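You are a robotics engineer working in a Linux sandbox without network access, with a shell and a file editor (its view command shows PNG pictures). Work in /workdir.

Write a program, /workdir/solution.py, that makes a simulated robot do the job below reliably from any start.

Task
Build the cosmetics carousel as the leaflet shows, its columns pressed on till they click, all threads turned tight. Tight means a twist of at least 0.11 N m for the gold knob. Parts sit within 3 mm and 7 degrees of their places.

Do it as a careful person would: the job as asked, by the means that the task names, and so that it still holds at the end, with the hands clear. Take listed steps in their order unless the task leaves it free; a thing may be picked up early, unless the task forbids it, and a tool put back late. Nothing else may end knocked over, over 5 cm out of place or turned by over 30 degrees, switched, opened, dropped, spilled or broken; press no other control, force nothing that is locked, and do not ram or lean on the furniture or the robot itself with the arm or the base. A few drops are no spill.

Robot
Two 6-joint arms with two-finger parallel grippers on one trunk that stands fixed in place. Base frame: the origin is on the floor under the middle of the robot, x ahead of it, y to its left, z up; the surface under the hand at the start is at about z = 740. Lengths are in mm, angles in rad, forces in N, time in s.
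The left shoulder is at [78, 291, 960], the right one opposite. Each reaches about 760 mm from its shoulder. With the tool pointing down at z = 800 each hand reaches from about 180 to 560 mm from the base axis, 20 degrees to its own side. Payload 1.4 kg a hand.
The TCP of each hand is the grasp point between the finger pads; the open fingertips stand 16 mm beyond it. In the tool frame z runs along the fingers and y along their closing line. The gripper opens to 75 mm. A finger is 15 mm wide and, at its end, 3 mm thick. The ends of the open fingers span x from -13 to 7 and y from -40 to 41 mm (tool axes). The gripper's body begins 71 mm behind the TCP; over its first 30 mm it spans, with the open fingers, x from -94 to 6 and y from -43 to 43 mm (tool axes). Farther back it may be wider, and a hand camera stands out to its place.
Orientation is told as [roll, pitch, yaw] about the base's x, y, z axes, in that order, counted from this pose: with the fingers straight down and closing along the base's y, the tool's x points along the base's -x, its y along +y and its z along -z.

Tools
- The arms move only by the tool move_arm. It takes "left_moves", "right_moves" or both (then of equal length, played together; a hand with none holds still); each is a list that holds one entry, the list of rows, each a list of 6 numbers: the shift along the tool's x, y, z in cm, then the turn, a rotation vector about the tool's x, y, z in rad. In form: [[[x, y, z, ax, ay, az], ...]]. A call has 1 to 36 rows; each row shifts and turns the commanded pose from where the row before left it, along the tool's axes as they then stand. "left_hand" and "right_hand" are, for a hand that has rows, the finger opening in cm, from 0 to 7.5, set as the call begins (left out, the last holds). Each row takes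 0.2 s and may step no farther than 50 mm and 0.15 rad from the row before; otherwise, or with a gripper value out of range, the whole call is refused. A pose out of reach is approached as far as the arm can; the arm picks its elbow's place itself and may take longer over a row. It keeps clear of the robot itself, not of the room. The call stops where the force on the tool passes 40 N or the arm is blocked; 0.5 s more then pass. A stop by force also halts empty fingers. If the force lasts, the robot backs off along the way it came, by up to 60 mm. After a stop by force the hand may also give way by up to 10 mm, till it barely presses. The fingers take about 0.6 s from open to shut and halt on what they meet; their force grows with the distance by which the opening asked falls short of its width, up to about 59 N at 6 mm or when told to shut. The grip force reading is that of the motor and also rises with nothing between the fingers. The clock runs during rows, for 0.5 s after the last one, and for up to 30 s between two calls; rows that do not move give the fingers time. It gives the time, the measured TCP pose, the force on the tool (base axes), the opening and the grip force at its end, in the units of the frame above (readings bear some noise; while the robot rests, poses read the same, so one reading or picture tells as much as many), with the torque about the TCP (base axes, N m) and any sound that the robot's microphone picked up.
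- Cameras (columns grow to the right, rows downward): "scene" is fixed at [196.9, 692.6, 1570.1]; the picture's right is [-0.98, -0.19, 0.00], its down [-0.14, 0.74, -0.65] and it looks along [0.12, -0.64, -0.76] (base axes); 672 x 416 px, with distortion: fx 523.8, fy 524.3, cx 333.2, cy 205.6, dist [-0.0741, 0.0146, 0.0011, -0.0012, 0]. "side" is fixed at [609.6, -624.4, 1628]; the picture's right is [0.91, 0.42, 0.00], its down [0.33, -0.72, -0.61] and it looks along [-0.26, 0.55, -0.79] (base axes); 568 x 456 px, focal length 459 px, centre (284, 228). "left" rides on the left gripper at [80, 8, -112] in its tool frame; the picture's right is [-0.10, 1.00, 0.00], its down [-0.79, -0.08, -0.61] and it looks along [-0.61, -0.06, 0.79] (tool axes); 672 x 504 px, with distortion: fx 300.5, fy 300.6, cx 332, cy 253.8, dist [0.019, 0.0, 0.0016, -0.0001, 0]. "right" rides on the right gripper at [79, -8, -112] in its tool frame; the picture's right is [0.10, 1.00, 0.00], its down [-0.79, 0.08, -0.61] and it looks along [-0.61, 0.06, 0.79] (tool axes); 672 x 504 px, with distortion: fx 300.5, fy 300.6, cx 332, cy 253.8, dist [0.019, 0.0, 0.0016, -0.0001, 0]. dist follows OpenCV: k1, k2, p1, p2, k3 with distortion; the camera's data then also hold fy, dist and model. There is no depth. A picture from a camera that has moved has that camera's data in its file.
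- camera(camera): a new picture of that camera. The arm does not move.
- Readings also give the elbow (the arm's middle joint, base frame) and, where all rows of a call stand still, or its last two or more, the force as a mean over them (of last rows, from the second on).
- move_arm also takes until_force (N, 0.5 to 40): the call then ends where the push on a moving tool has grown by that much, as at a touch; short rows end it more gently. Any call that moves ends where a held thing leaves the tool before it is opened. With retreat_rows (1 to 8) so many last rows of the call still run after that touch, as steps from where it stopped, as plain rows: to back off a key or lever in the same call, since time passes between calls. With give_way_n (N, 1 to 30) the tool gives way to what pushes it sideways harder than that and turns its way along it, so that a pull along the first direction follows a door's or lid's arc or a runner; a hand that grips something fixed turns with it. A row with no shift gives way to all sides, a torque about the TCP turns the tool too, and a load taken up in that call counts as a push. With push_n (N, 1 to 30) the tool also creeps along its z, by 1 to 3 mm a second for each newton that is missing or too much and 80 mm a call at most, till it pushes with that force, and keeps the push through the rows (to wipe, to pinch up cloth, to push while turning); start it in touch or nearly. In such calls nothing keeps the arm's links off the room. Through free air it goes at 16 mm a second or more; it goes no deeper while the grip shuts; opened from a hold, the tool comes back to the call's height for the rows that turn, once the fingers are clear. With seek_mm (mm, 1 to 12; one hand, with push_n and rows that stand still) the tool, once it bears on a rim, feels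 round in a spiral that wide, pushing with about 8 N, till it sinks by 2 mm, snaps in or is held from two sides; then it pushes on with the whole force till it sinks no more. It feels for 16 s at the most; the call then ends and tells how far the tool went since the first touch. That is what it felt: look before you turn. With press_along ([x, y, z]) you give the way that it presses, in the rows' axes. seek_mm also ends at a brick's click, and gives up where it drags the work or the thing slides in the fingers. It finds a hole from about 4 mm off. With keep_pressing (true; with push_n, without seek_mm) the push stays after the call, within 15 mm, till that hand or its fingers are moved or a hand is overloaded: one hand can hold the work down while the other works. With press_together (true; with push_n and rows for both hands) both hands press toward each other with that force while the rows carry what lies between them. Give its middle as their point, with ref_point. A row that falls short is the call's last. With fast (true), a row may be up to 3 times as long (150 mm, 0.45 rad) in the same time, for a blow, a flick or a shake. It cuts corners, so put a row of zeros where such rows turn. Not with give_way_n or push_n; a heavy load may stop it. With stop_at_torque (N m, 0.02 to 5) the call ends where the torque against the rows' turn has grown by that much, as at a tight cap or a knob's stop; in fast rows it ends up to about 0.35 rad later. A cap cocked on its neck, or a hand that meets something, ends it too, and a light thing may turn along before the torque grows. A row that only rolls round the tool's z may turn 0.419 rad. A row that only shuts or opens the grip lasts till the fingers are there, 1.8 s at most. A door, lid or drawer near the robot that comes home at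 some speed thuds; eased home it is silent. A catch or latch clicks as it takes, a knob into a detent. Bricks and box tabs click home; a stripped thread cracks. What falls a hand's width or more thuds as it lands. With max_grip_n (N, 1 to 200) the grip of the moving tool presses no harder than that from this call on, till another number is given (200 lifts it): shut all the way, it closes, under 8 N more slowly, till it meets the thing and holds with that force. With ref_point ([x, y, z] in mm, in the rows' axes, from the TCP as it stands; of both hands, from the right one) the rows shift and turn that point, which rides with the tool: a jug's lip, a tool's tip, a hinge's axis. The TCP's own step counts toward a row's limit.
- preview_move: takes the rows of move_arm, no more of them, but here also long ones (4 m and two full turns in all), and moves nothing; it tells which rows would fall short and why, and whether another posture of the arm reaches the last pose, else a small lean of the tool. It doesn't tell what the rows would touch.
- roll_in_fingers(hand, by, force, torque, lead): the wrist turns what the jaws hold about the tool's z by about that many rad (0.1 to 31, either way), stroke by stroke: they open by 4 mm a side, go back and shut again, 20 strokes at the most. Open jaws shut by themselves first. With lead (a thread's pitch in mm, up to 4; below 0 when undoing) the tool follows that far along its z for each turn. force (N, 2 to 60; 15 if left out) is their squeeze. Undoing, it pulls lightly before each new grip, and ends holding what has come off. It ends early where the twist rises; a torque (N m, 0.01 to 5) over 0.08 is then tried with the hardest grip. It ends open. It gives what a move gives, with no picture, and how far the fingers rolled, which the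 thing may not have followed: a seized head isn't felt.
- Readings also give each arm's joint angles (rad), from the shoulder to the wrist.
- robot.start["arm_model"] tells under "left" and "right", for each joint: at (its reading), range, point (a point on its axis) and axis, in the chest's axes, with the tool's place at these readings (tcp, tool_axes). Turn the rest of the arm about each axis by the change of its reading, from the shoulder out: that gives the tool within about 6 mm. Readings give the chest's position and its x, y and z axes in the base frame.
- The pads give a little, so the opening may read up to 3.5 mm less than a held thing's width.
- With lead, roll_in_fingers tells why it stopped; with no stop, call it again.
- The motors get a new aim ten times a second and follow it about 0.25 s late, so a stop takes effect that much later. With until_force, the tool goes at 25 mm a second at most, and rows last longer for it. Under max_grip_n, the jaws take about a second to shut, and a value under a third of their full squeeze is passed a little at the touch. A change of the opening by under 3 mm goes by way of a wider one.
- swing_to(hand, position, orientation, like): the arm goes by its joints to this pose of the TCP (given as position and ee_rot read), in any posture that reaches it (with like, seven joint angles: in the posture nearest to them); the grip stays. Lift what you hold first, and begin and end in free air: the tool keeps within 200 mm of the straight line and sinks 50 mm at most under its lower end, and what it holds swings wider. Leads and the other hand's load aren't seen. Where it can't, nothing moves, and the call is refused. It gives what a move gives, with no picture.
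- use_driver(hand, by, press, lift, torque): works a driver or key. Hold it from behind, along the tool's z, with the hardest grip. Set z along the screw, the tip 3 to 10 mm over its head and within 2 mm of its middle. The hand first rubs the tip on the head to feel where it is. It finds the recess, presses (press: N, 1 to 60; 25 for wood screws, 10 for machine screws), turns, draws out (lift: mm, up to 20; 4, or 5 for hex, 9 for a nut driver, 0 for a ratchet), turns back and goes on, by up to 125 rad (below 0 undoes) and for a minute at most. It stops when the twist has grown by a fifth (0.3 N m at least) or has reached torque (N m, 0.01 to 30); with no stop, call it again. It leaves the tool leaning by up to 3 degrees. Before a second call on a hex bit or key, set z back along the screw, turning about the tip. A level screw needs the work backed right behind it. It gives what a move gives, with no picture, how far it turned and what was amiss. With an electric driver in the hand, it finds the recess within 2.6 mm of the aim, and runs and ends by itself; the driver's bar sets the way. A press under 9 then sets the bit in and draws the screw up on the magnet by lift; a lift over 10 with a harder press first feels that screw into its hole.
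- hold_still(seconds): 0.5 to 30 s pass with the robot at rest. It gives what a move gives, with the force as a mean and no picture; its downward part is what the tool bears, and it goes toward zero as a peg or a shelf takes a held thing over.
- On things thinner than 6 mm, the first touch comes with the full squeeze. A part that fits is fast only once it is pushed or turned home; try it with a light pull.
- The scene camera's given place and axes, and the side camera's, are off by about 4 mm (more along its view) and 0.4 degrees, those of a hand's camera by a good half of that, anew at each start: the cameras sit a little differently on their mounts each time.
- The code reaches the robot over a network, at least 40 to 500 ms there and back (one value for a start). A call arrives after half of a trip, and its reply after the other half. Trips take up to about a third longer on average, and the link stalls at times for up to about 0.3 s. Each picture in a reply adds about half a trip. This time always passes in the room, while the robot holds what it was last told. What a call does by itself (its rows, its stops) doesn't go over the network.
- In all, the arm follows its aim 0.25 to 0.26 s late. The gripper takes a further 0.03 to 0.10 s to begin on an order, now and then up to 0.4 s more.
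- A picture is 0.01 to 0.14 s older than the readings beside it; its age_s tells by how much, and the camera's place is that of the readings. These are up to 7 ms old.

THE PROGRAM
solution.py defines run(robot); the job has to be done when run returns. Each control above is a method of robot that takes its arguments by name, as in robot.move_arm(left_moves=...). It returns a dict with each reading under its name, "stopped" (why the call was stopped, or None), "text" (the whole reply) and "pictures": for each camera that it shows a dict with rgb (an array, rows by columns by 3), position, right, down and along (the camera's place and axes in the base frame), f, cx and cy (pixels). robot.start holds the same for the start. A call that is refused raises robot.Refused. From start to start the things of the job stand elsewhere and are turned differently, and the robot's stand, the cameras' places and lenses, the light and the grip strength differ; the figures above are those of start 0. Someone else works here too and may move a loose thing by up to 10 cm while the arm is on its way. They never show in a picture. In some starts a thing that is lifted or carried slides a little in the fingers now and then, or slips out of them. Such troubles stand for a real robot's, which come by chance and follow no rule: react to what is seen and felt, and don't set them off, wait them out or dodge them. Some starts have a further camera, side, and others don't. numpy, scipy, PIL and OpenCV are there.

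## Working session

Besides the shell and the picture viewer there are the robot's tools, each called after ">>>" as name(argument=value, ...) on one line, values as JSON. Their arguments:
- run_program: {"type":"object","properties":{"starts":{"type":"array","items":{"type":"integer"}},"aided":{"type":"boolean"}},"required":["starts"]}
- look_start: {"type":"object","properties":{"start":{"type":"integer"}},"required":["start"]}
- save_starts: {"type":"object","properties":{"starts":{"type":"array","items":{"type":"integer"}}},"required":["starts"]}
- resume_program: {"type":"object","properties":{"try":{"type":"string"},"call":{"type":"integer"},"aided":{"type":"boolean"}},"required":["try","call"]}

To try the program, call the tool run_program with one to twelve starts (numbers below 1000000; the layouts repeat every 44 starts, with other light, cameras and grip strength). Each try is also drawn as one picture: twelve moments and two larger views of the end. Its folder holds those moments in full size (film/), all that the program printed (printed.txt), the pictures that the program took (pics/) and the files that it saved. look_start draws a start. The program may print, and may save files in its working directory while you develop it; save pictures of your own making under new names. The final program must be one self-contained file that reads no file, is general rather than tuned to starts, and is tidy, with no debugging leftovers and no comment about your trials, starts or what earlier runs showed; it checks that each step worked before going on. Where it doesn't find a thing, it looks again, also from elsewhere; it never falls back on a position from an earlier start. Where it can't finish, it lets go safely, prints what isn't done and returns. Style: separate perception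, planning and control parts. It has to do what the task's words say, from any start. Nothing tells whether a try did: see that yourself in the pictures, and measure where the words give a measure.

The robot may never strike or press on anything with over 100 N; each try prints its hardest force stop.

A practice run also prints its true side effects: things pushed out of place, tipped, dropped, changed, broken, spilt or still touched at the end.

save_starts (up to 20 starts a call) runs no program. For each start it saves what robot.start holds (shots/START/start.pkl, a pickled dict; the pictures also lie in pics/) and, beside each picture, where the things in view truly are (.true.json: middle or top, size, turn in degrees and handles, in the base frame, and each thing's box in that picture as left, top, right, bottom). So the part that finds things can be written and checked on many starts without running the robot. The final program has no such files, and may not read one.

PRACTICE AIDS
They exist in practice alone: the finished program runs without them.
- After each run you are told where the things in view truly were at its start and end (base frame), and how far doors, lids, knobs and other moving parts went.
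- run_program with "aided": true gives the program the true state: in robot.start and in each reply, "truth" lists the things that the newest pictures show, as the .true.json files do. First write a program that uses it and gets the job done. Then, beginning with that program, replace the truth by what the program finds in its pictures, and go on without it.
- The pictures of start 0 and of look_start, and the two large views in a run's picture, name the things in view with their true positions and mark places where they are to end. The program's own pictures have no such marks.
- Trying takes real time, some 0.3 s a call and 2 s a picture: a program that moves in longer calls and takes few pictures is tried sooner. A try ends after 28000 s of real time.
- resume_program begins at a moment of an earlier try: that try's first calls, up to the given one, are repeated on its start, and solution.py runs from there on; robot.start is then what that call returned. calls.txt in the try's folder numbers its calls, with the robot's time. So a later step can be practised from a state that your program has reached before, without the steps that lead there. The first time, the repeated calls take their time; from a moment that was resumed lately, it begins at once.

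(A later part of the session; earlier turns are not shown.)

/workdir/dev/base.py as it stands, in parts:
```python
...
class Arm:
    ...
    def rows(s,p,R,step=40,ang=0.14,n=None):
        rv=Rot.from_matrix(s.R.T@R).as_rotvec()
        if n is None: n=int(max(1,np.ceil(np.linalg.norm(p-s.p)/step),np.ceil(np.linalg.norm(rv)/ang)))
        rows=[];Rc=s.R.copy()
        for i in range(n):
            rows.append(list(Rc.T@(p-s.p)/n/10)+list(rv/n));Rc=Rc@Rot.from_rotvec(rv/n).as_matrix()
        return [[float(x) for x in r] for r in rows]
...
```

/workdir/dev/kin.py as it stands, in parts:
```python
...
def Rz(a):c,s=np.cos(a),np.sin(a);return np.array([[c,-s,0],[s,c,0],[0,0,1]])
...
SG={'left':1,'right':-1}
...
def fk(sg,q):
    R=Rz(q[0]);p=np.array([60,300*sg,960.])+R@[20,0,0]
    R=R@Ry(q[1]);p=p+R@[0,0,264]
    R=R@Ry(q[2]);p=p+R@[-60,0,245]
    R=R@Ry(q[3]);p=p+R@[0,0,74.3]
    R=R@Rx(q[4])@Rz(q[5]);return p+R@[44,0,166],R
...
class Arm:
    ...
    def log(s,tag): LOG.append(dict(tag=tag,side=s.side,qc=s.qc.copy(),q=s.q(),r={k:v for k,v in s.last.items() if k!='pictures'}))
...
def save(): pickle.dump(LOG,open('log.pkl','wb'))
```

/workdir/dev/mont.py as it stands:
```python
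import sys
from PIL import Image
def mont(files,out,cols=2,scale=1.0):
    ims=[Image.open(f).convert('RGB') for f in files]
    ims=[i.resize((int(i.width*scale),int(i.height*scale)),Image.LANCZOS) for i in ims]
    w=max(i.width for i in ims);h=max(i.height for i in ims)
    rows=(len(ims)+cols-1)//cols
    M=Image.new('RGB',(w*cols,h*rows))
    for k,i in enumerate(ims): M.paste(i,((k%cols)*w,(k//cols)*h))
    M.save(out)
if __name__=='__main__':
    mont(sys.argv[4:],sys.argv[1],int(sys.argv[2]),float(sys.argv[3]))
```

View /workdir/dev/m.png

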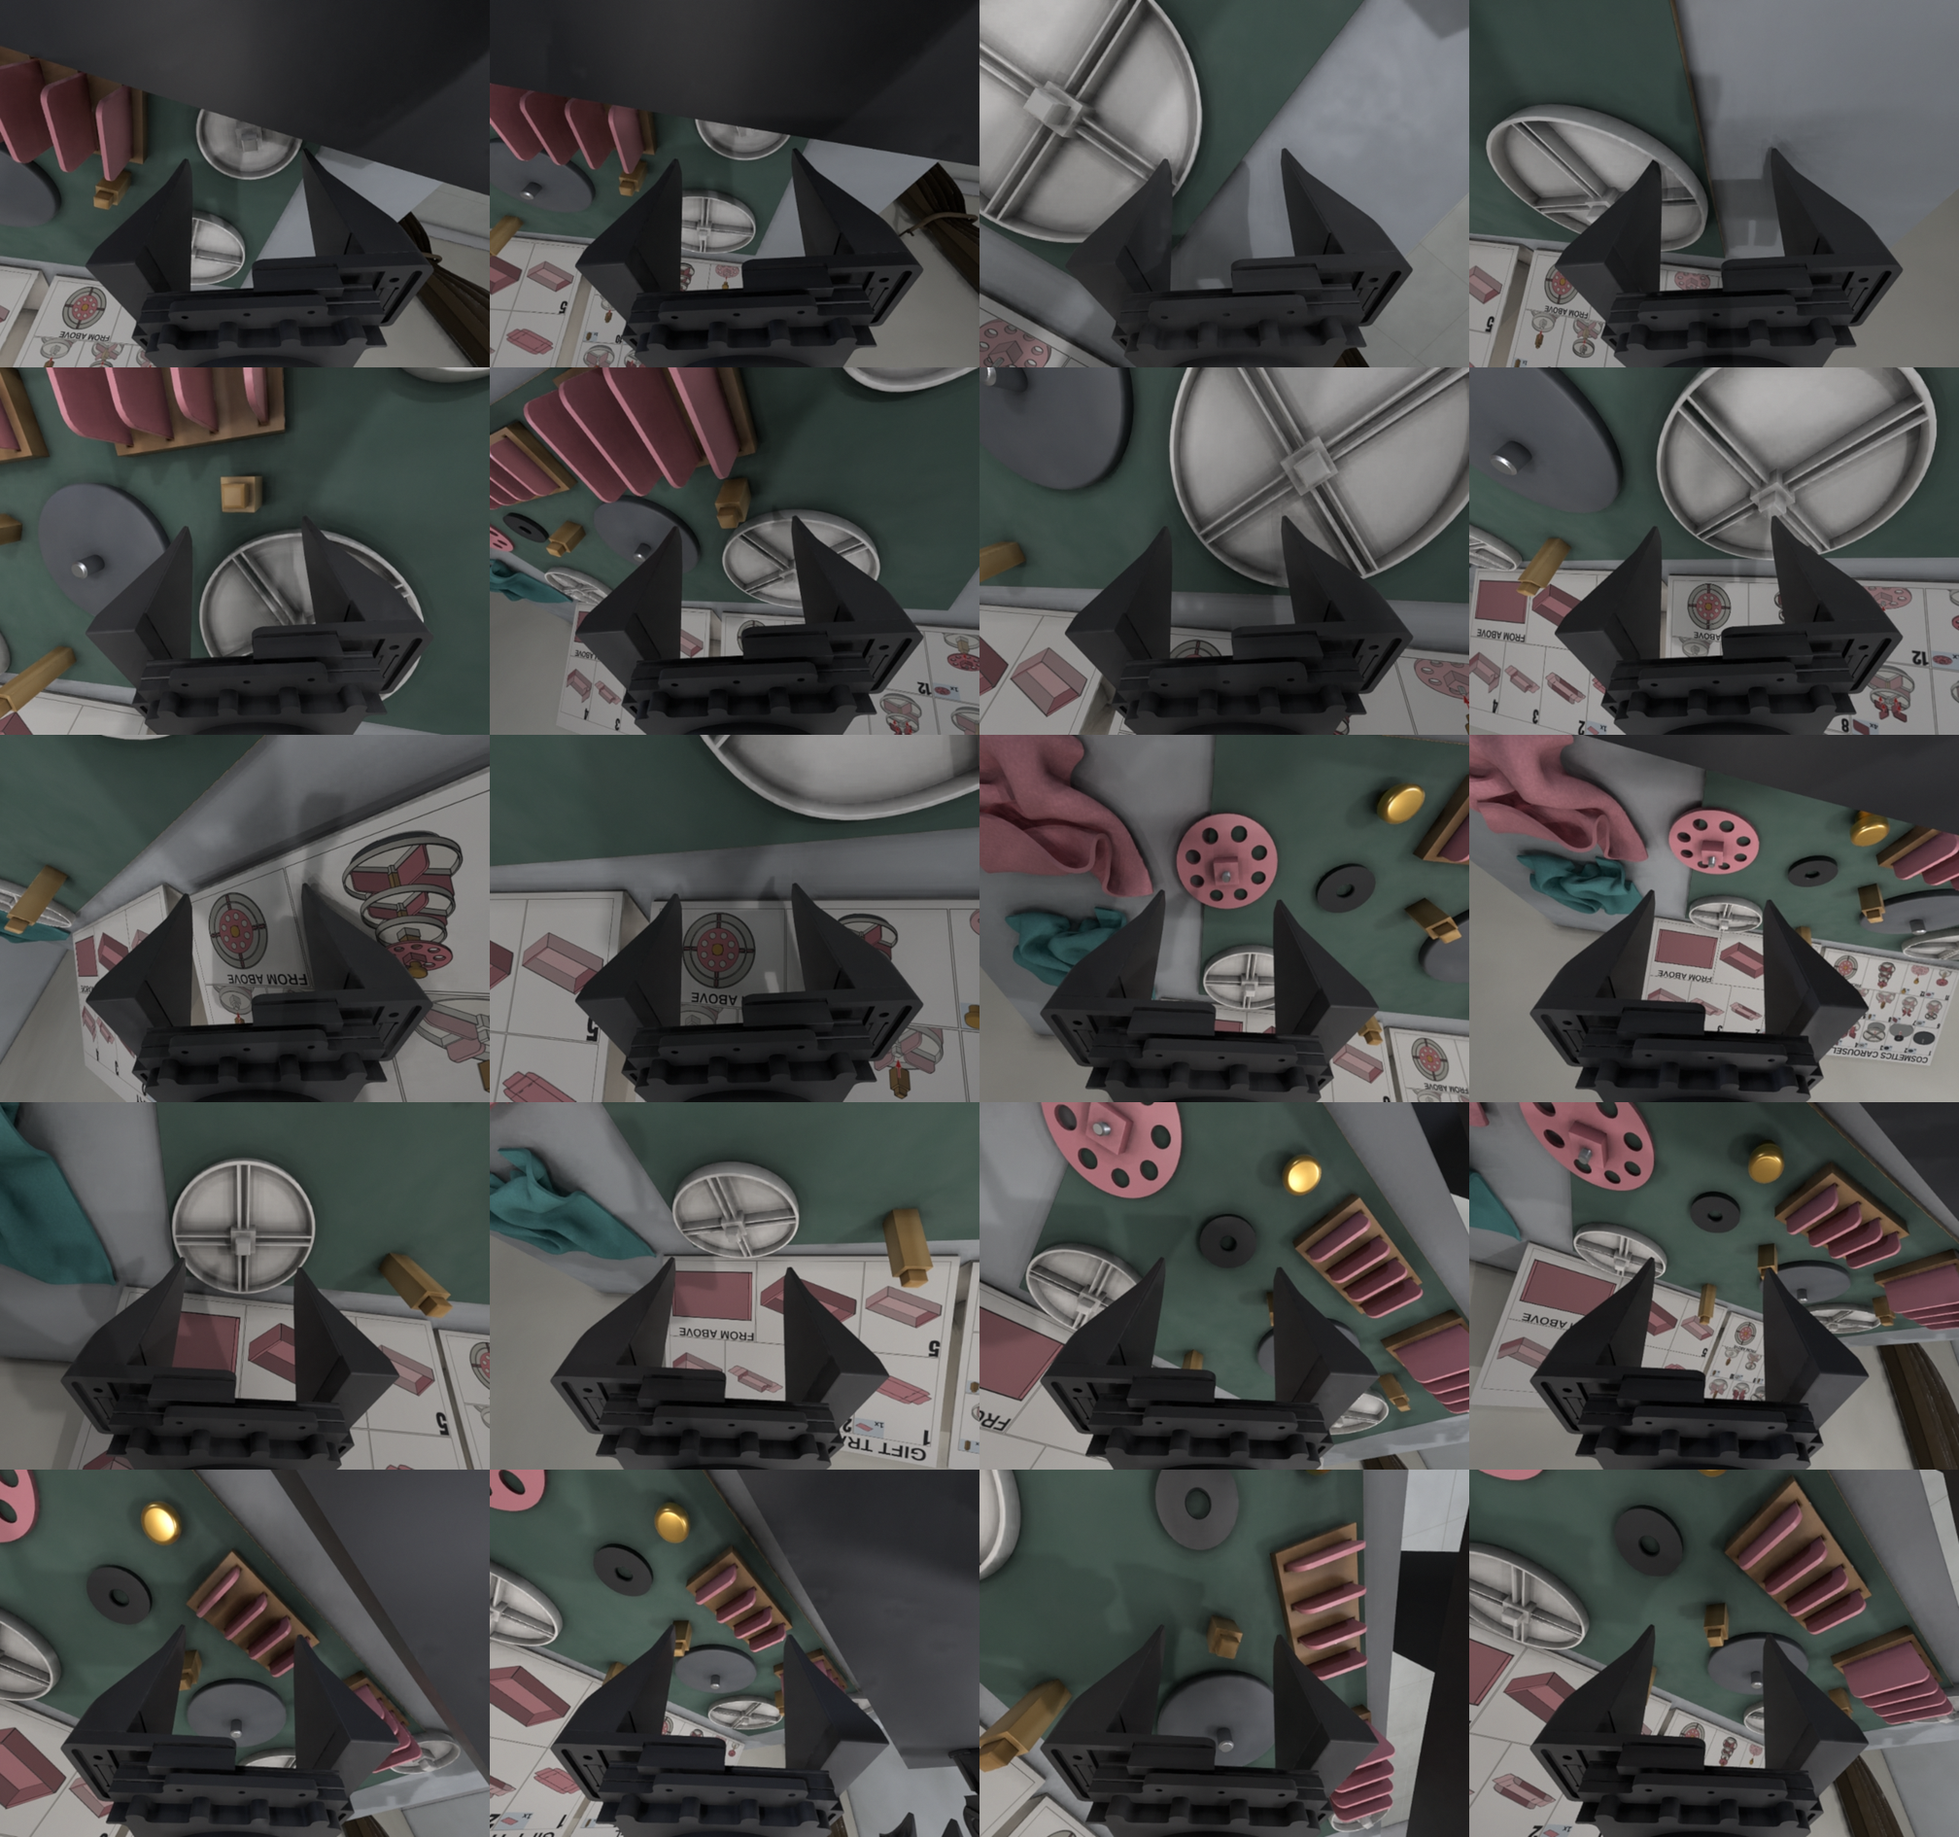

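```bash
cd /workdir; python3 -c "
import sys;sys.path.insert(0,'dev')
from kin import *
for s in (0,21):
  L=pickle.load(open(f'runs/009_start{s}/log.pkl','rb'))
  for e in L[:16]:
    if 'r' in e:
        sg=SG[e['side']];p,R=fk(sg,e['qc']);p2,R2=fk(sg,e['q'])
        print(e['side'],p.round(),p2.round(),'cam',(p2+R2@[80,8*sg,-112]).round(),e['r']['stopped'],[k+':'+str(v) for k,v in e['r'].items() if not any(w in k for w in ('left_','right_','chest','clock','text','truth','stopped','allow'))])
"; python3 dev/mont.py dev/m.png 3 1 runs/009_start{0,13,17}/pics/0{0[1-9],1?}_s*.png 2>&1 | tail -1;  python3 dev/mont.py dev/m.png 3 1 $(ls runs/009_start{0,13,17}/pics/*_s*.png | grep -v 000_)
```

```text
left [250. 420. 980.] [252. 420. 980.] cam [ 180.  388. 1093.] None []
right [ 250. -420.  980.] [ 256. -424.  979.] cam [ 180. -393. 1090.] None []
left [198. 247. 850.] [199. 247. 852.] cam [127. 216. 965.] None []
left [198. 247. 850.] [199. 247. 852.] cam [127. 216. 965.] None []
left [139. 275. 875.] [191. 246. 872.] cam [ 99. 227. 973.] None ["left hand out of reach, approached as far as the arm can:row 7 (row 7: the arm would meet the robot's body; short by 4.0 mm and 0.035 rad)"]
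left [139. 275. 875.] [190. 247. 872.] cam [ 98. 228. 973.] None []
left [418. 222. 850.] [404. 335. 781.] cam [403. 313. 917.] None []
left [418. 222. 850.] [404. 335. 782.] cam [404. 312. 918.] None []
left [368. 267. 875.] [365. 354. 769.] cam [268. 371. 865.] None []
left [368. 267. 875.] [365. 354. 768.] cam [268. 371. 865.] None []
left [250. 420. 980.] [256. 421. 979.] cam [ 182.  389. 1091.] None []
right [ 250. -420.  980.] [ 251. -420.  980.] cam [ 179. -392. 1094.] None []
left [252. 250. 850.] [255. 250. 856.] cam [174. 262. 967.] None []
left [252. 250. 850.] [255. 250. 855.] cam [174. 262. 966.] None []
left [193. 246. 875.] [233. 244. 871.] cam [137. 251. 970.] None ["left hand out of reach, approached as far as the arm can:row 8 (row 8: the arm would meet the robot's body; short by 4.0 mm and 0.017 rad)"]
left [193. 246. 875.] [232. 244. 871.] cam [136. 251. 970.] None []
left [465. 293. 850.] [469. 259. 787.] cam [425. 243. 916.] None []
left [465. 293. 850.] [469. 259. 786.] cam [425. 243. 916.] None []
left [405. 292. 875.] [412. 266. 814.] cam [314. 270. 910.] None []
left [405. 292. 875.] [412. 266. 814.] cam [314. 270. 910.] None []
FileNotFoundError: [Errno 2] No such file or directory: 'runs/009_start0/pics/01?_s*.png'
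```

View /workdir/dev/m.png

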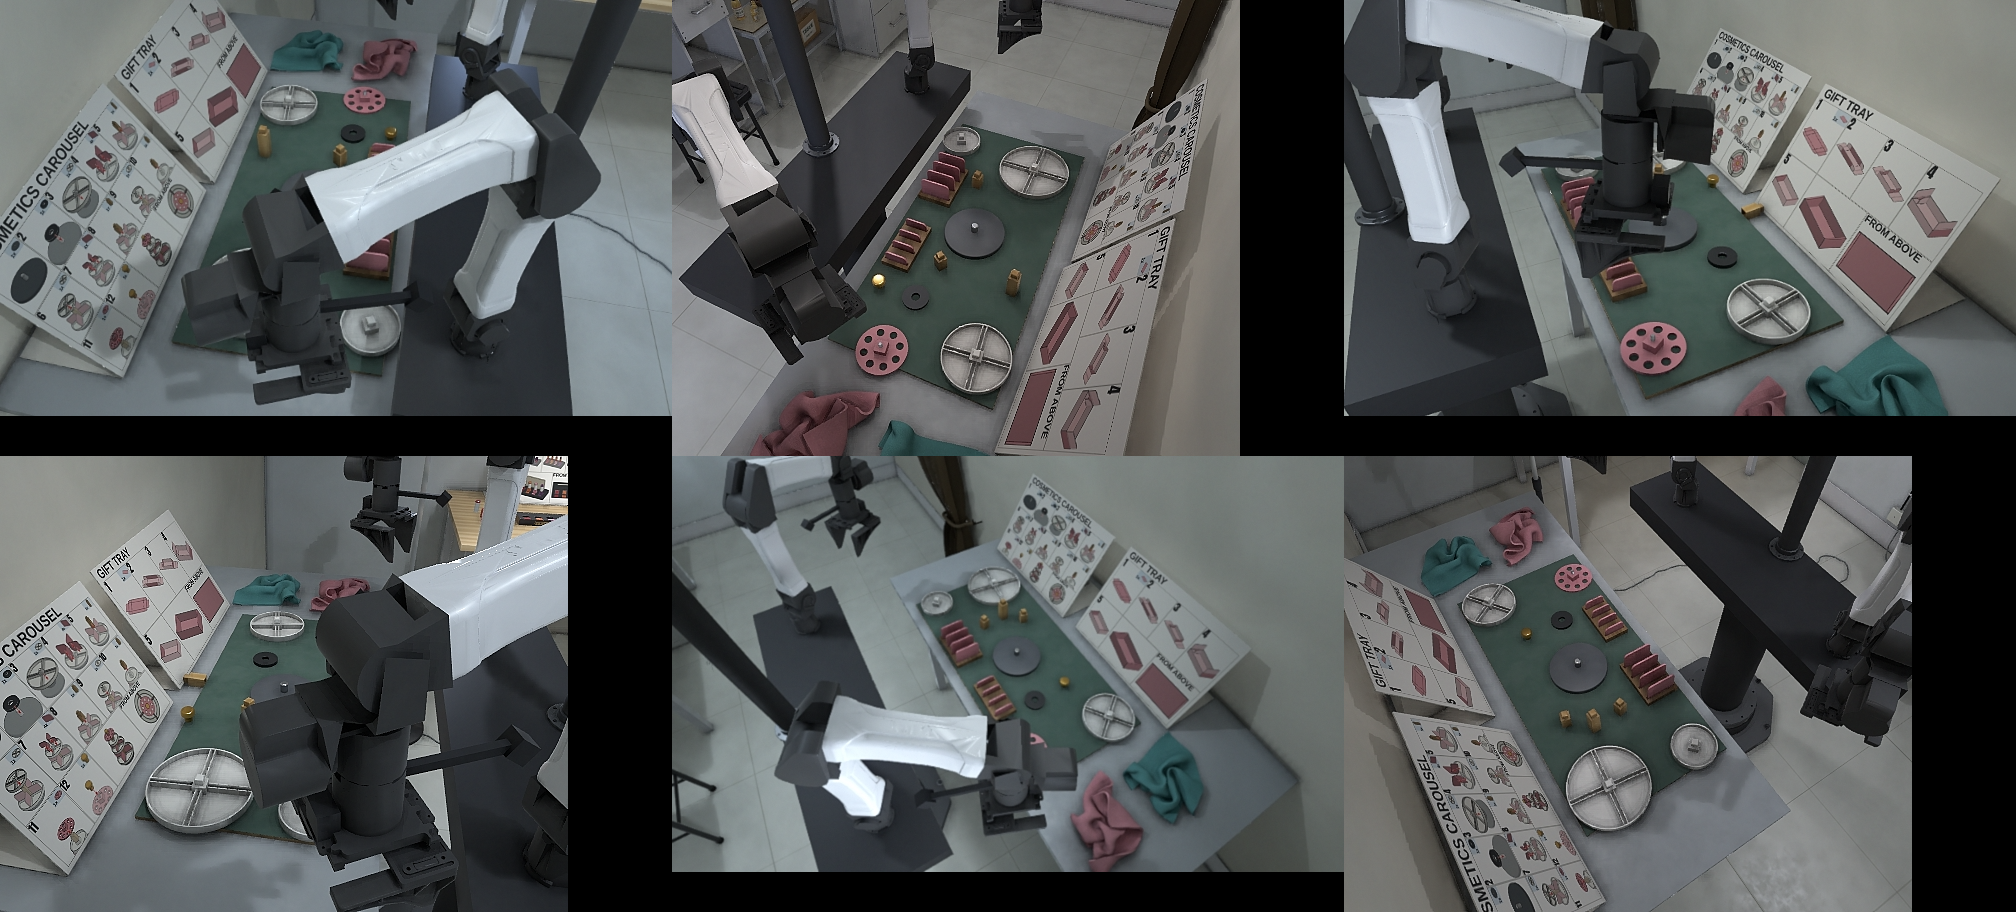

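```bash
cd /workdir; cat > dev/crops.py <<'E'
import sys;sys.path.insert(0,'dev')
from kin import *
from PIL import Image,ImageOps
best={}
for s in (0,13,17,21,24,19):
  L=pickle.load(open(f'runs/009_start{s}/log.pkl','rb'))
  for i,e in enumerate(L):
    if 'cam' in e and e['tag']!='fixed':
        for t in e['truth']:
            if 'box' in t:
                b=t['box']
                if b[0]>5 and b[1]>5 and b[2]<667 and b[3]<260: best.setdefault(t['name'],[]).append(((b[2]-b[0])*(b[3]-b[1]),s,i,b,e['cam']['rgb']))
M=Image.new('RGB',(2000,1500));k=0
for n,c in (('carousel foot',1),('glide ring',1),('large round tray',2),('medium round tray',1),('small round tray',2),('brush plate',1),('tall divider',1),('low divider',1),('long bamboo column',1),('short bamboo column',1)):
    for a,s,i,b,im in sorted(best[n],key=lambda x:-x[0])[:c]:
        cx,cy=(b[0]+b[2])/2,(b[1]+b[3])/2;h=max(b[2]-b[0],b[3]-b[1])/2+10
        M.paste(ImageOps.autocontrast(Image.fromarray(im).crop((cx-h,cy-h,cx+h,cy+h)),preserve_tone=True).resize((500,500),Image.BICUBIC),((k%4)*500,(k//4)*500));k+=1;print(n,s,i,b)
M.save('dev/m.png')
E
python3 dev/crops.py
```

```text
Traceback (most recent call last):
  File "/workdir/dev/crops.py", line 15, in <module>
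    for a,s,i,b,im in sorted(best[n],key=lambda x:-x[0])[:c]:
                             ~~~~^^^
KeyError: 'carousel foot'
```

View /workdir/dev/m.png

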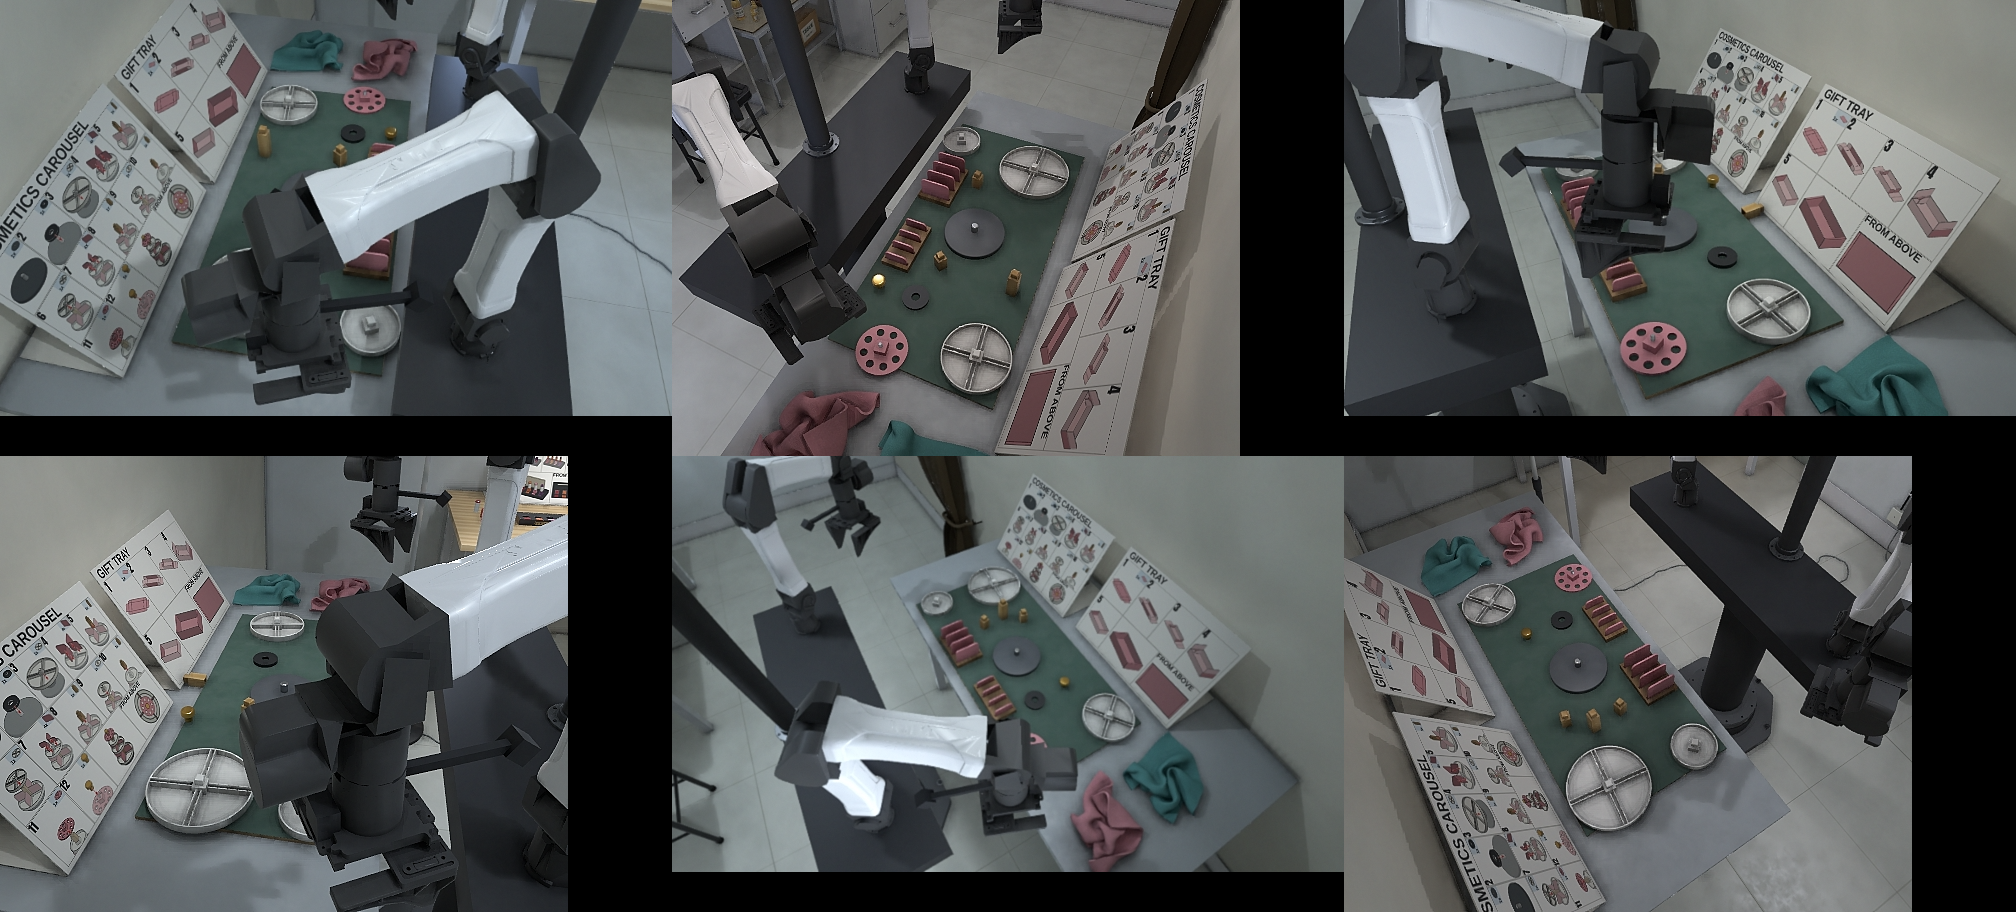

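```bash
cd /workdir; python3 - <<'E'
import re
s=open('dev/crops.py').read()
s=s.replace("""            if 'box' in t:
                b=t['box']
""","""            if 1:
                c=e['cam'];X=np.array([[a,b,d] for a in(-.5,.5) for b in(-.5,.5) for d in(-.5,.5)])*t['size']
                if t['size'][0]>55 and t['size'][1]>55: X=np.array([[.5*np.cos(a),.5*np.sin(a),d] for a in np.arange(0,6.3,.3) for d in (-.5,0)])*t['size']
                X=X@Rz(np.radians(t['yaw'])).T+t['centre']-c['position'];z=X@c['along']
                if z.min()<10: continue
                u=X@c['right']/z*c['f']+c['cx'];v=X@c['down']/z*c['f']+c['cy'];b=[int(x) for x in(u.min(),v.min(),u.max(),v.max())]
""")
s+="\nprint(e['truth'][0] if 'truth' in e else L[-2]['truth'][0])"
open('dev/crops.py','w').write(s)
E
python3 dev/crops.py
```

```text
carousel foot 13 61 [38, 6, 278, 235]
glide ring 21 64 [490, 8, 636, 134]
large round tray 24 12 [192, 21, 447, 255]
large round tray 17 30 [399, 74, 646, 253]
medium round tray 0 43 [232, 70, 428, 258]
small round tray 13 6 [259, 95, 404, 238]
small round tray 21 6 [262, 101, 407, 243]
brush plate 19 55 [156, 42, 339, 228]
tall divider 19 33 [183, 18, 399, 181]
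low divider 0 70 [454, 6, 620, 128]
long bamboo column 13 24 [510, 40, 633, 181]
short bamboo column 24 67 [20, 61, 118, 154]
{'name': 'carousel foot', 'centre': [411.0, -59.0, 766.0], 'size': [144.0, 144.0, 36.0], 'yaw': 91.0, 'tilt': 0, 'foot_top_z': [748.0, 784.0]}
```

View /workdir/dev/m.png

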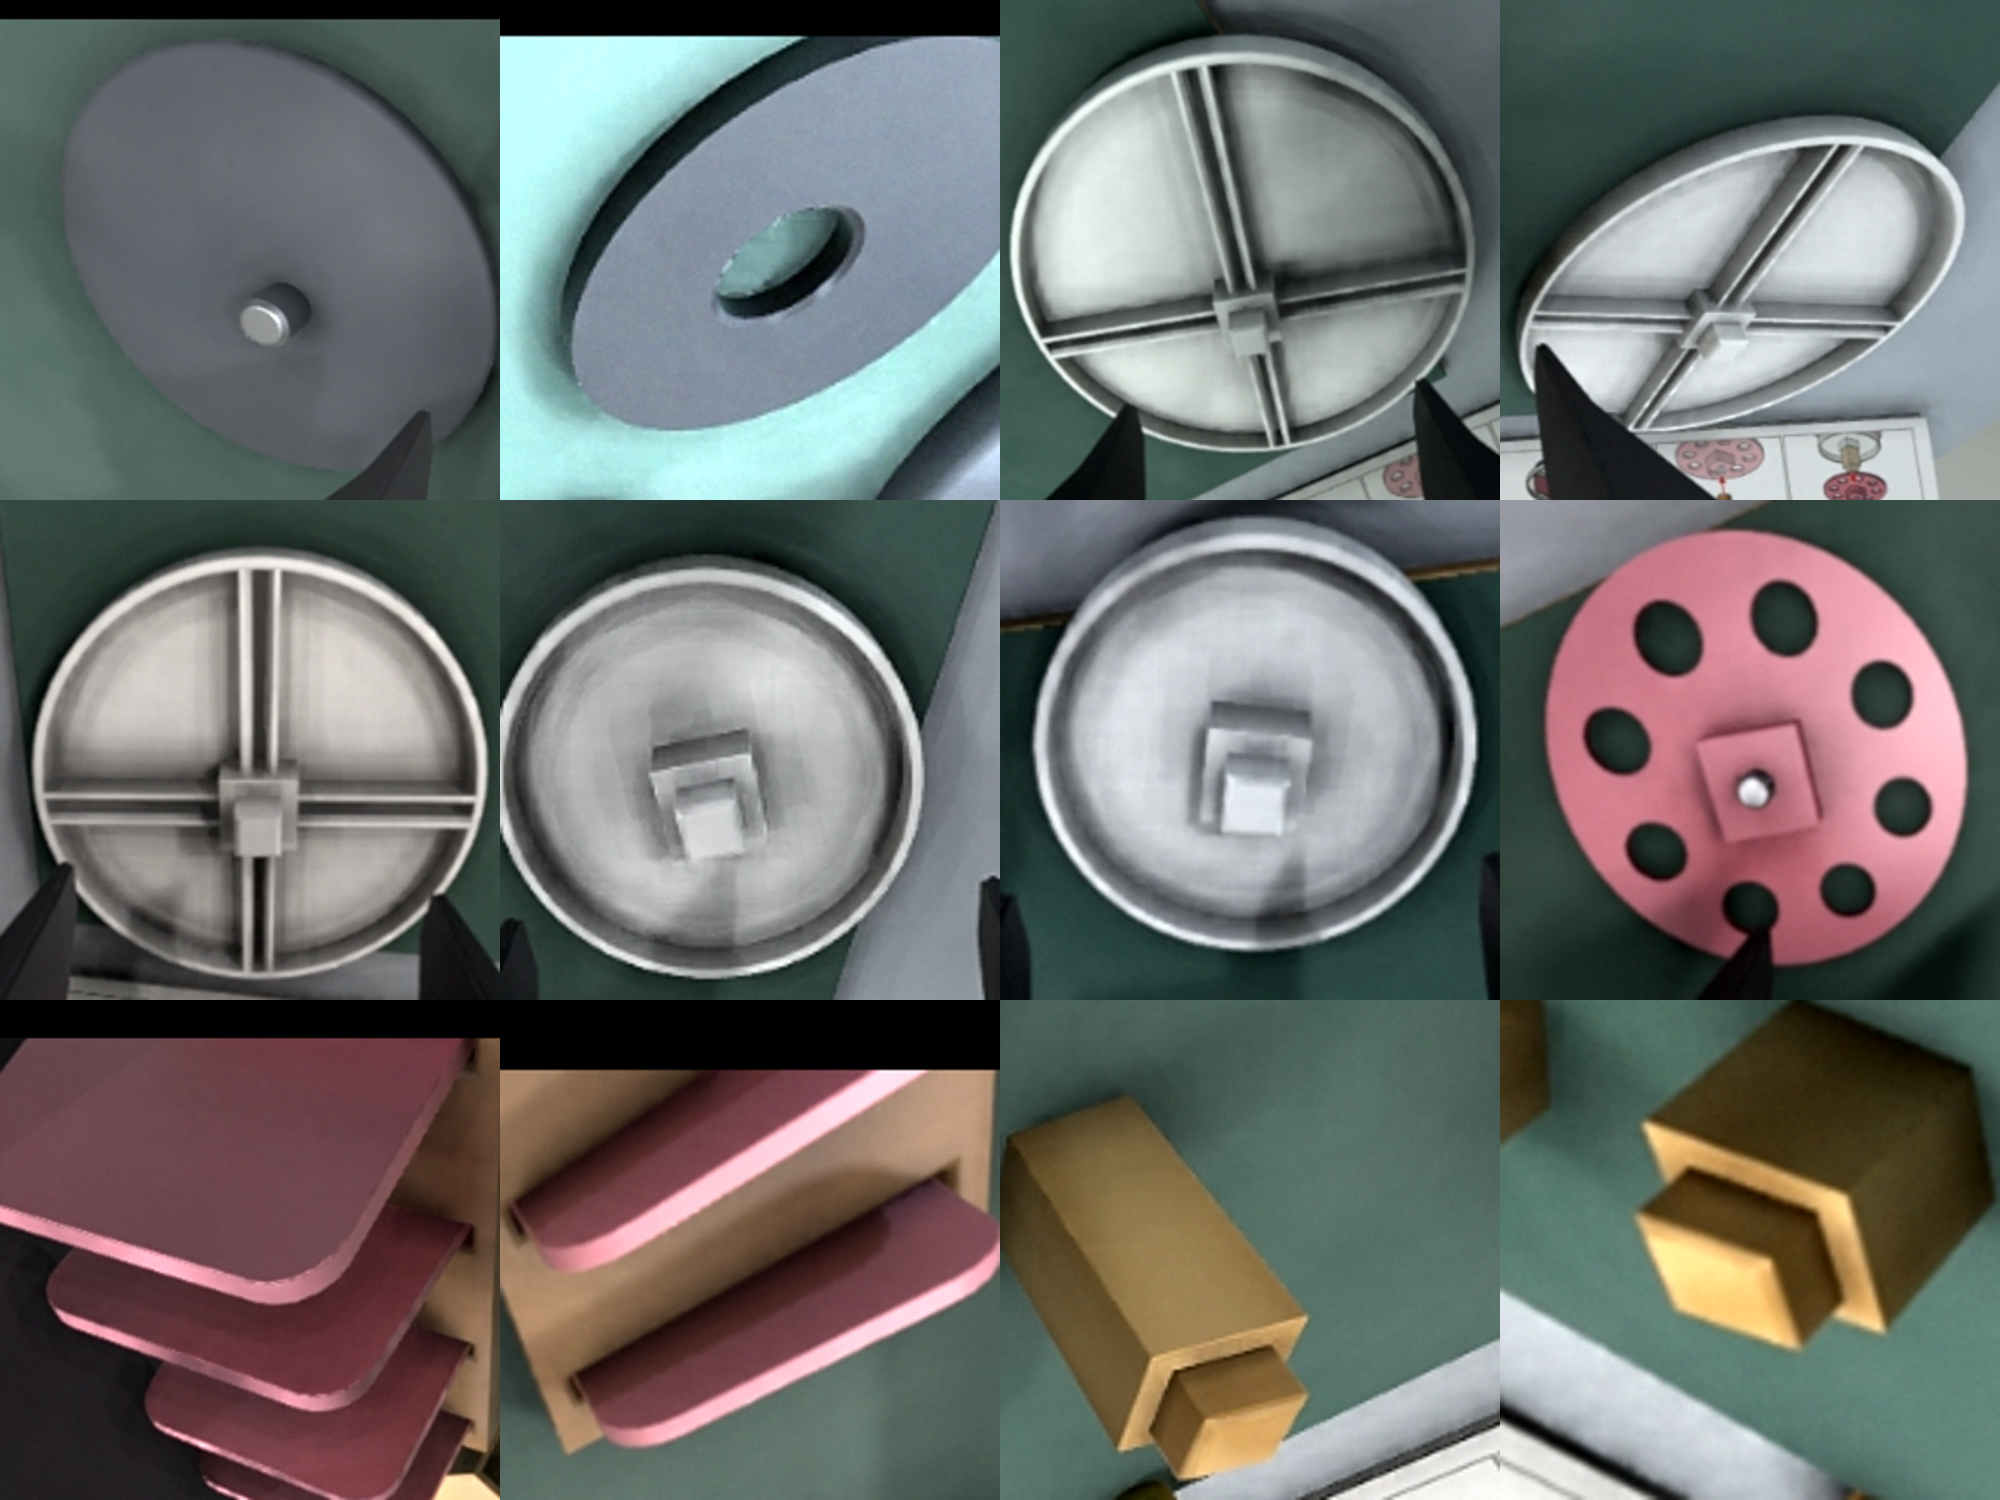

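```bash
cd /workdir; cat > dev/vis0.py <<'E'
from kin import *
UP=np.array([0,0,1.])
def pose(R=np.eye(3),p=(0,0,0)):
    T=np.eye(4);T[:3,:3]=R;T[:3,3]=p;return T
def inv(T): return pose(T[:3,:3].T,-T[:3,:3].T@T[:3,3])
def ap(T,X): return np.asarray(X)@T[:3,:3].T+T[:3,3]
def expm(w): return cv2.Rodrigues(np.asarray(w,float))[0]
def logm(R): return Rot.from_matrix(R).as_rotvec()
class Shape:
    def __init__(s): s.rows=[];s.boxes=[];s.tubes=[];s.tags=[]
    def add(s,P,T,N1,N2,tag,pol=1):
        n=len(P);s.rows.append(np.hstack([P]+[np.broadcast_to(np.array(v,float),(n,3)) for v in(T,N1,N2)]+[np.full((n,1),pol)]));s.tags+=[tag]*n
    def line(s,a,b,N1,N2,n,tag,pol=1):
        a,b=np.array(a,float),np.array(b,float);t=(np.arange(n)[:,None]+1)/(n+1);s.add(a+(b-a)*t,(b-a)/np.linalg.norm(b-a),N1,N2,tag,pol)
    def circle(s,r,z,n,tag,up=1,out=1,c=(0,0),pol=1):
        a=(np.arange(n)+.5)*2*np.pi/n;d=np.c_[np.cos(a),np.sin(a),0*a];s.add(d*r+[c[0],c[1],z],np.cross(UP,d),UP*up,d*out,tag,pol)
    def block(s,hx,hy,z0,z1,tag,n=5,nz=4,bottom=False):
        s.boxes.append(([0,0,(z0+z1)/2],[hx,hy,(z1-z0)/2]))
        C=np.array([[hx,-hy,0],[hx,hy,0],[-hx,hy,0],[-hx,-hy,0]]);N=np.array([[1,0,0],[0,1,0],[-1,0,0],[0,-1,0]])
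        for k in range(4):
            a,b=C[k],C[(k+1)%4]
            s.line(a+UP*z1,b+UP*z1,UP,N[k],n,tag+'top')
            if bottom:s.line(a+UP*z0,b+UP*z0,-UP,N[k],n,tag+'bot',0)
            if nz:s.line(b+UP*z0,b+UP*z1,N[k],N[(k+1)%4],nz,tag+'vert',0)
    def done(s):
        r=np.vstack(s.rows);s.P,s.T,s.N1,s.N2,s.pol=r[:,:3],r[:,3:6],r[:,6:9],r[:,9:12],r[:,12];s.tags=np.array(s.tags);return s
    def hides(s,eye,X):
        D=eye-X;hit=np.zeros(len(X),bool);D=np.where(np.abs(D)<1e-9,1e-9,D)
        for c,h in s.boxes:
            h=np.array(h)-0.2;a=(c-h-X)/D;b=(c+h-X)/D
            hit|=np.maximum(np.minimum(a,b).max(1),0)<np.minimum(np.maximum(a,b).min(1),1)
        for ri,ro,z0,z1 in s.tubes:
            a=(z0+.2-X[:,2])/D[:,2];b=(z1-.2-X[:,2])/D[:,2];t0=np.maximum(np.minimum(a,b),0);t1=np.minimum(np.maximum(a,b),1)
            rad=lambda t:np.linalg.norm(X[:,:2]+t[:,None]*D[:,:2],axis=1)
            tm=np.clip(-(X[:,:2]*D[:,:2]).sum(1)/(D[:,:2]**2).sum(1),t0,np.maximum(t0,t1))
            hit|=(t0<t1)&(rad(tm)<ro-.2)&(np.maximum(rad(t0),rad(t1))>ri+.2)
        return hit
G0=dict(foot_t=12,foot_r=72,pin_r=5.6,ring_r=29,ring_h=8.5,rim_o=0,rim_w=3,rim_h=16,rim_hm=16,rim_hs=16,rib_i=2.7,rib_o=5.2,rib_h=13,hub=11,hub_h=21,peg=6.5,peg_h=33,bp_t=4,bp_r=52,bp_hub=12,bp_hh=20,bp_hr=7,bp_hc=36,col=11,col_p=12,cpeg=6.5,cpeg_h=0,div_t=2,div_l=0,div_h=0)
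def shapes(g):
    S={}
    s=Shape();s.circle(g['foot_r'],g['foot_t'],80,'top',pol=0);s.circle(72,0,80,'bot',up=-1,pol=0);s.circle(g['pin_r'],36,16,'pin');s.tubes=[(0,72,0,g['foot_t']),(0,7,0,35)];S['carousel foot']=s.done()
    s=Shape();s.circle(g['ring_r'],8,48,'top',pol=0);s.circle(29,0,48,'bot',up=-1,pol=0);s.circle(g['ring_h'],7,16,'hole',out=-1,pol=0);s.tubes=[(9.5,29,0,8)];S['glide ring']=s.done()
    for n,R,h in(('large',90,'rim_h'),('medium',70,'rim_hm'),('small',52,'rim_hs')):
        s=Shape();h=g[h];s.circle(R+g['rim_o'],h,80,'rimo');s.circle(R-g['rim_w'],h,80,'rimi',out=-1);s.circle(R,0,80,'bot',up=-1,pol=0);s.tubes=[(R-g['rim_w'],R,0,h),(0,R,0,3)]
        s.block(g['hub'],g['hub'],3,g['hub_h'],'hub',nz=0);s.block(g['peg'],g['peg'],g['hub_h'],g['peg_h'],'peg',n=4,nz=0)
        if n!='small':
            for k in range(4):
                Q=Rz(k*np.pi/2)
                for e in(1,-1):
                    s.line(Q@[14,e*g['rib_i'],g['rib_h']],Q@[R-5,e*g['rib_i'],g['rib_h']],UP,Q@[0,-e,0],8,'ribi')
                    s.line(Q@[14,e*g['rib_o'],g['rib_h']],Q@[R-5,e*g['rib_o'],g['rib_h']],UP,Q@[0,e,0],8,'ribo')
        S[n+' round tray']=s.done()
    s=Shape();s.circle(g['bp_r'],g['bp_t'],64,'top');s.circle(52,0,64,'bot',up=-1,pol=0);s.tubes=[(0,52,0,g['bp_t']-.5),(0,3,0,31)];s.block(g['bp_hub'],g['bp_hub'],3,g['bp_hh'],'hub',nz=0)
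    for k in range(8):a=(k+.5)*np.pi/4;s.circle(g['bp_hr'],g['bp_t'],10,'hole',out=-1,c=(g['bp_hc']*np.cos(a),g['bp_hc']*np.sin(a)))
    S['brush plate']=s.done()
    for n,H in(('long',79),('short',49)):
        s=Shape();s.block(g['col'],g['col'],0,H-g['col_p'],'body',nz=8,bottom=True);s.block(g['cpeg'],g['cpeg'],H-g['col_p'],H+g['cpeg_h'],'peg',n=4,nz=2);S[n+' bamboo column']=s.done()
    for n,L,H in(('tall',36.5,58),('low',26.5,34)):
        s=Shape();t=g['div_t'];L+=g['div_l'];H+=g['div_h'];s.boxes=[([0,0,H/2],[L,t,H/2])]
        for e in(1,-1):
            s.line([-L+8,e*t,H],[L-8,e*t,H],UP,[0,e,0],10,'top')
            for f in(1,-1):s.line([f*L,e*t,12],[f*L,e*t,H-8],[f,0,0],[0,e,0],5,'end',0)
        S[n+' divider']=s.done()
    return S
class View:
    def __init__(s,c):
        s.rgb=c['rgb'];s.f=np.array([c['f'],c.get('fy',c['f'])]);s.c=np.array([c['cx'],c['cy']]);s.d=np.array(c.get('dist',[0]*5),float)
        U,_,V=np.linalg.svd(np.c_[c['right'],c['down'],c['along']]);s.T=pose(U@V,c['position']);s.T0=s.T.copy()
        s.im=cv2.GaussianBlur(s.rgb.astype(np.float32),(0,0),0.7);s.mask=np.ones(s.rgb.shape[:2],np.uint8)
    def px(s,Xc):
        x=Xc[...,0]/Xc[...,2];y=Xc[...,1]/Xc[...,2];r=x*x+y*y;k1,k2,p1,p2,_=s.d;m=1+k1*r+k2*r*r
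        return np.stack([x*m+2*p1*x*y+p2*(r+2*x*x),y*m+p1*(r+2*y*y)+2*p2*x*y],-1)*s.f+s.c
    def proj(s,X): return s.px(ap(inv(s.T),X))
    def edges(s,things,i):
        sh,T=things[i];eye=s.T[:3,3];X=ap(T,sh.P);R=T[:3,:3];V=eye-X;V/=np.linalg.norm(V,axis=1)[:,None]
        f1=(V*(sh.N1@R.T)).sum(1);f2=(V*(sh.N2@R.T)).sum(1)
        Xc=ap(inv(s.T),X);k=(np.maximum(f1,f2)>0.12)&(Xc[:,2]>20)
        uv=s.px(np.where(k[:,None],Xc,1));h,w=s.mask.shape;k&=(uv>4).all(1)&(uv<[w-5,h-5]).all(1)
        k=np.flatnonzero(k);k=k[s.mask[uv[k,1].astype(int),uv[k,0].astype(int)]>0]
        for o,To in things:
            if len(k):I=inv(To);k=k[~o.hides(ap(I,eye),ap(I,X[k]))]
        t=s.proj(X[k]+sh.T[k]@R.T*.1)-uv[k];n=np.c_[t[:,1],-t[:,0]];n/=np.linalg.norm(n,axis=1)[:,None]+1e-12
        o=s.proj(X[k]+sh.N2[k]@R.T*.1)-uv[k];n*=np.sign((o*n).sum(1))[:,None]
        return k,X[k],uv[k],n,sh.pol[k]
    def response(s,uv,n,pol,R,step=0.5):
        o=np.arange(-R-2*step,R+2.1*step,step);Q=(uv[:,None]+o[None,:,None]*n[:,None]).astype(np.float32);t=np.c_[n[:,1],-n[:,0]][:,None].astype(np.float32)
        p=sum(cv2.remap(s.im,Q+e*t,None,cv2.INTER_CUBIC,borderMode=cv2.BORDER_REPLICATE) for e in(-1,0,1))/3
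        d=(p[:,2:]-p[:,:-2])/(2*step);r=np.sqrt(d.mean(2)**2+1.5*(d[...,0]-d[...,1])**2)
        r*=np.where(pol[:,None]*d.mean(2)>0,0.1,1);return o[1:-1],r,p.mean((1,2))
    def match(s,uv,n,pol,R):
        o,r,m=s.response(uv,n,pol,R);pk=(r[:,1:-1]>=r[:,:-2])&(r[:,1:-1]>r[:,2:])
        sc=pk*r[:,1:-1]*np.exp(-.5*(o[1:-1]/R*1.3)**2);j=sc.argmax(1)+1;i=np.arange(len(uv));a,b,c=r[i,j-1],r[i,j],r[i,j+1]
        off=o[j]+0.25*(a-c)/np.minimum(a-2*b+c,-1e-6);return off,np.where(sc.max(1)>0,np.clip((b/(m+20)-0.015)/0.04,0,1),0)
def gripmask(v,side):
    P=np.array([[0,504],[140,504],[70,380],[125,305],[245,200],[272,200],[262,345],[405,345],[398,195],[425,190],[530,280],[605,365],[530,460],[540,504]]) 
    cv2.fillPoly(v.mask,[P.astype(np.int32)],0)
def draw(v,things,sc=2):
    im=cv2.resize(v.rgb,None,fx=sc,fy=sc,interpolation=cv2.INTER_CUBIC)
    for i in range(len(things)):
        for u in v.edges(things,i)[2]: cv2.circle(im,tuple(np.round(((u+.5)*sc-.5)*16).astype(int)),12,(255,255,0),-1,cv2.LINE_AA,4)
    return im
E
cat > dev/cal1.py <<'E'
import sys;sys.path.insert(0,'dev')
from vis0 import *
from PIL import Image
def things_of(truth,S):
    return [(S[t['name']],pose(Rz(np.radians(t['yaw'])),t['centre'][:2]+[t['foot_top_z'][0]])) for t in truth if t['tilt']==0]
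def gather(v,th):
    E=[v.edges(th,i) for i in range(len(th))];return [np.concatenate([e[j] for e in E]) for j in (1,2,3,4)]
def coarse(v,th,pivot):
    X,uv,n,pol=gather(v,th)
    if len(X)<40:return
    k=np.random.default_rng(0).permutation(len(X))[:300];X,n,pol=X[k],n[k],pol[k]
    for sig,rng_,st in((3,.105,.015),(1.2,.018,.006)):
        im=cv2.GaussianBlur(np.log(v.im+20),(0,0),sig);Y=im.mean(2);A=im[...,0]-im[...,1]
        G=np.dstack([cv2.Sobel(c,-1,a,b) for c in(Y,A) for a,b in((1,0),(0,1))])*sig/8
        g=np.arange(-rng_,rng_+1e-6,st);W=np.stack(np.meshgrid(g,g,g),-1).reshape(-1,3);Rs=Rot.from_rotvec(W).as_matrix()
        U=v.proj(np.einsum('kji,nj->kni',Rs,X-pivot)+pivot).astype(np.float32);s=cv2.remap(G,U,None,cv2.INTER_LINEAR)
        y=(s[...,:2]*n).sum(2);a=(s[...,2:]*n).sum(2);r=np.minimum(np.hypot(y,3*a),.08)*np.where(pol*y>0,.2,1)
        R=Rs[r.sum(1).argmax()];v.T=pose(R,pivot-R@pivot)@v.T
def refine(v,th,pivot,Rs=(10,8,6,4,3,2,2)):
    for R in Rs:
        X,uv,n,pol=gather(v,th)
        if len(X)<40:return 0,0
        off,w=v.match(uv,n,pol,R);J=np.zeros((len(X),6))
        for j in range(6):
            d=np.zeros(6);d[j]=1e-4;J[:,j]=((v.proj(X-d[:3]-np.cross(d[3:],X-pivot))-uv)*n).sum(1)/1e-4
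        x=np.zeros(6)
        for it in range(6):
            ww=w/(1+((off-J@x)/(R/4))**2);x=np.linalg.solve(J.T@(ww[:,None]*J)+np.diag([.01]*3+[400]*3)*R,J.T@(ww*off))
        Q=expm(x[3:]);v.T=pose(Q,pivot+x[:3]-Q@pivot)@v.T
    return len(X),((np.abs(off-J@x)<.8)*(w>0)).mean()
if __name__=='__main__':
  S=shapes(G0);out=[];ims=[]
  for s in (0,13,17,21,24,19):
    L=pickle.load(open(f'runs/009_start{s}/log.pkl','rb'));rep=[]
    for i,e in enumerate(L):
        if 'cam' in e and e['tag']!='fixed':
            v=View(e['cam']);gripmask(v,e['side']);th=things_of(e['truth'],S);p,R=fk(SG[e['side']],e['q'])
            coarse(v,th,p);n,fr=refine(v,th,p);out.append(dict(s=s,i=i,T=v.T,n=n,fr=fr));rep.append(f'{fr:.2f}')
            if s==0 and e['side']=='right' and len(ims)<4:ims.append(draw(v,th,1.5)[:520])
    print(s,' '.join(rep))
  pickle.dump(out,open('dev/cal1.pkl','wb'));Image.fromarray(np.vstack([np.hstack(ims[:2]),np.hstack(ims[2:])])).save('dev/m.png')
E
time python3 dev/cal1.py
```

```text
0 0.66 0.59 0.52 0.74 0.59 0.71 0.59 0.51 0.58 0.00 0.70 0.63 0.70 0.61 0.75 0.72 0.84 0.67 0.74 0.68 0.69 0.65
13 0.74 0.74 0.68 0.67 0.85 0.72 0.81 0.73 0.79 0.65 0.71 0.76 0.79 0.67 0.65 0.67 0.68 0.68 0.72 0.66 0.77 0.76
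17 0.81 0.69 0.56 0.60 0.79 0.69 0.80 0.72 0.53 0.57 0.70 0.67 0.63 0.58 0.70 0.74 0.38 0.66 0.66 0.67 0.75 0.72
21 0.79 0.74 0.70 0.57 0.88 0.75 0.79 0.91 0.78 0.61 0.70 0.60 0.52 0.65 0.81 0.71 0.73 0.68 0.77 0.75 0.59 0.34
24 0.64 0.66 0.59 0.62 0.72 0.62 0.61 0.72 0.54 0.54 0.55 0.65 0.57 0.65 0.70 0.77 0.71 0.70 0.55 0.63 0.68 0.67
19 0.79 0.70 0.73 0.50 0.70 0.68 0.77 0.73 0.72 0.60 0.69 0.69 0.55 0.60 0.14 0.66 0.60 0.61 0.69 0.66 0.59 0.55
real	0m44.207s
user	0m40.923s
sys	0m3.129s
```

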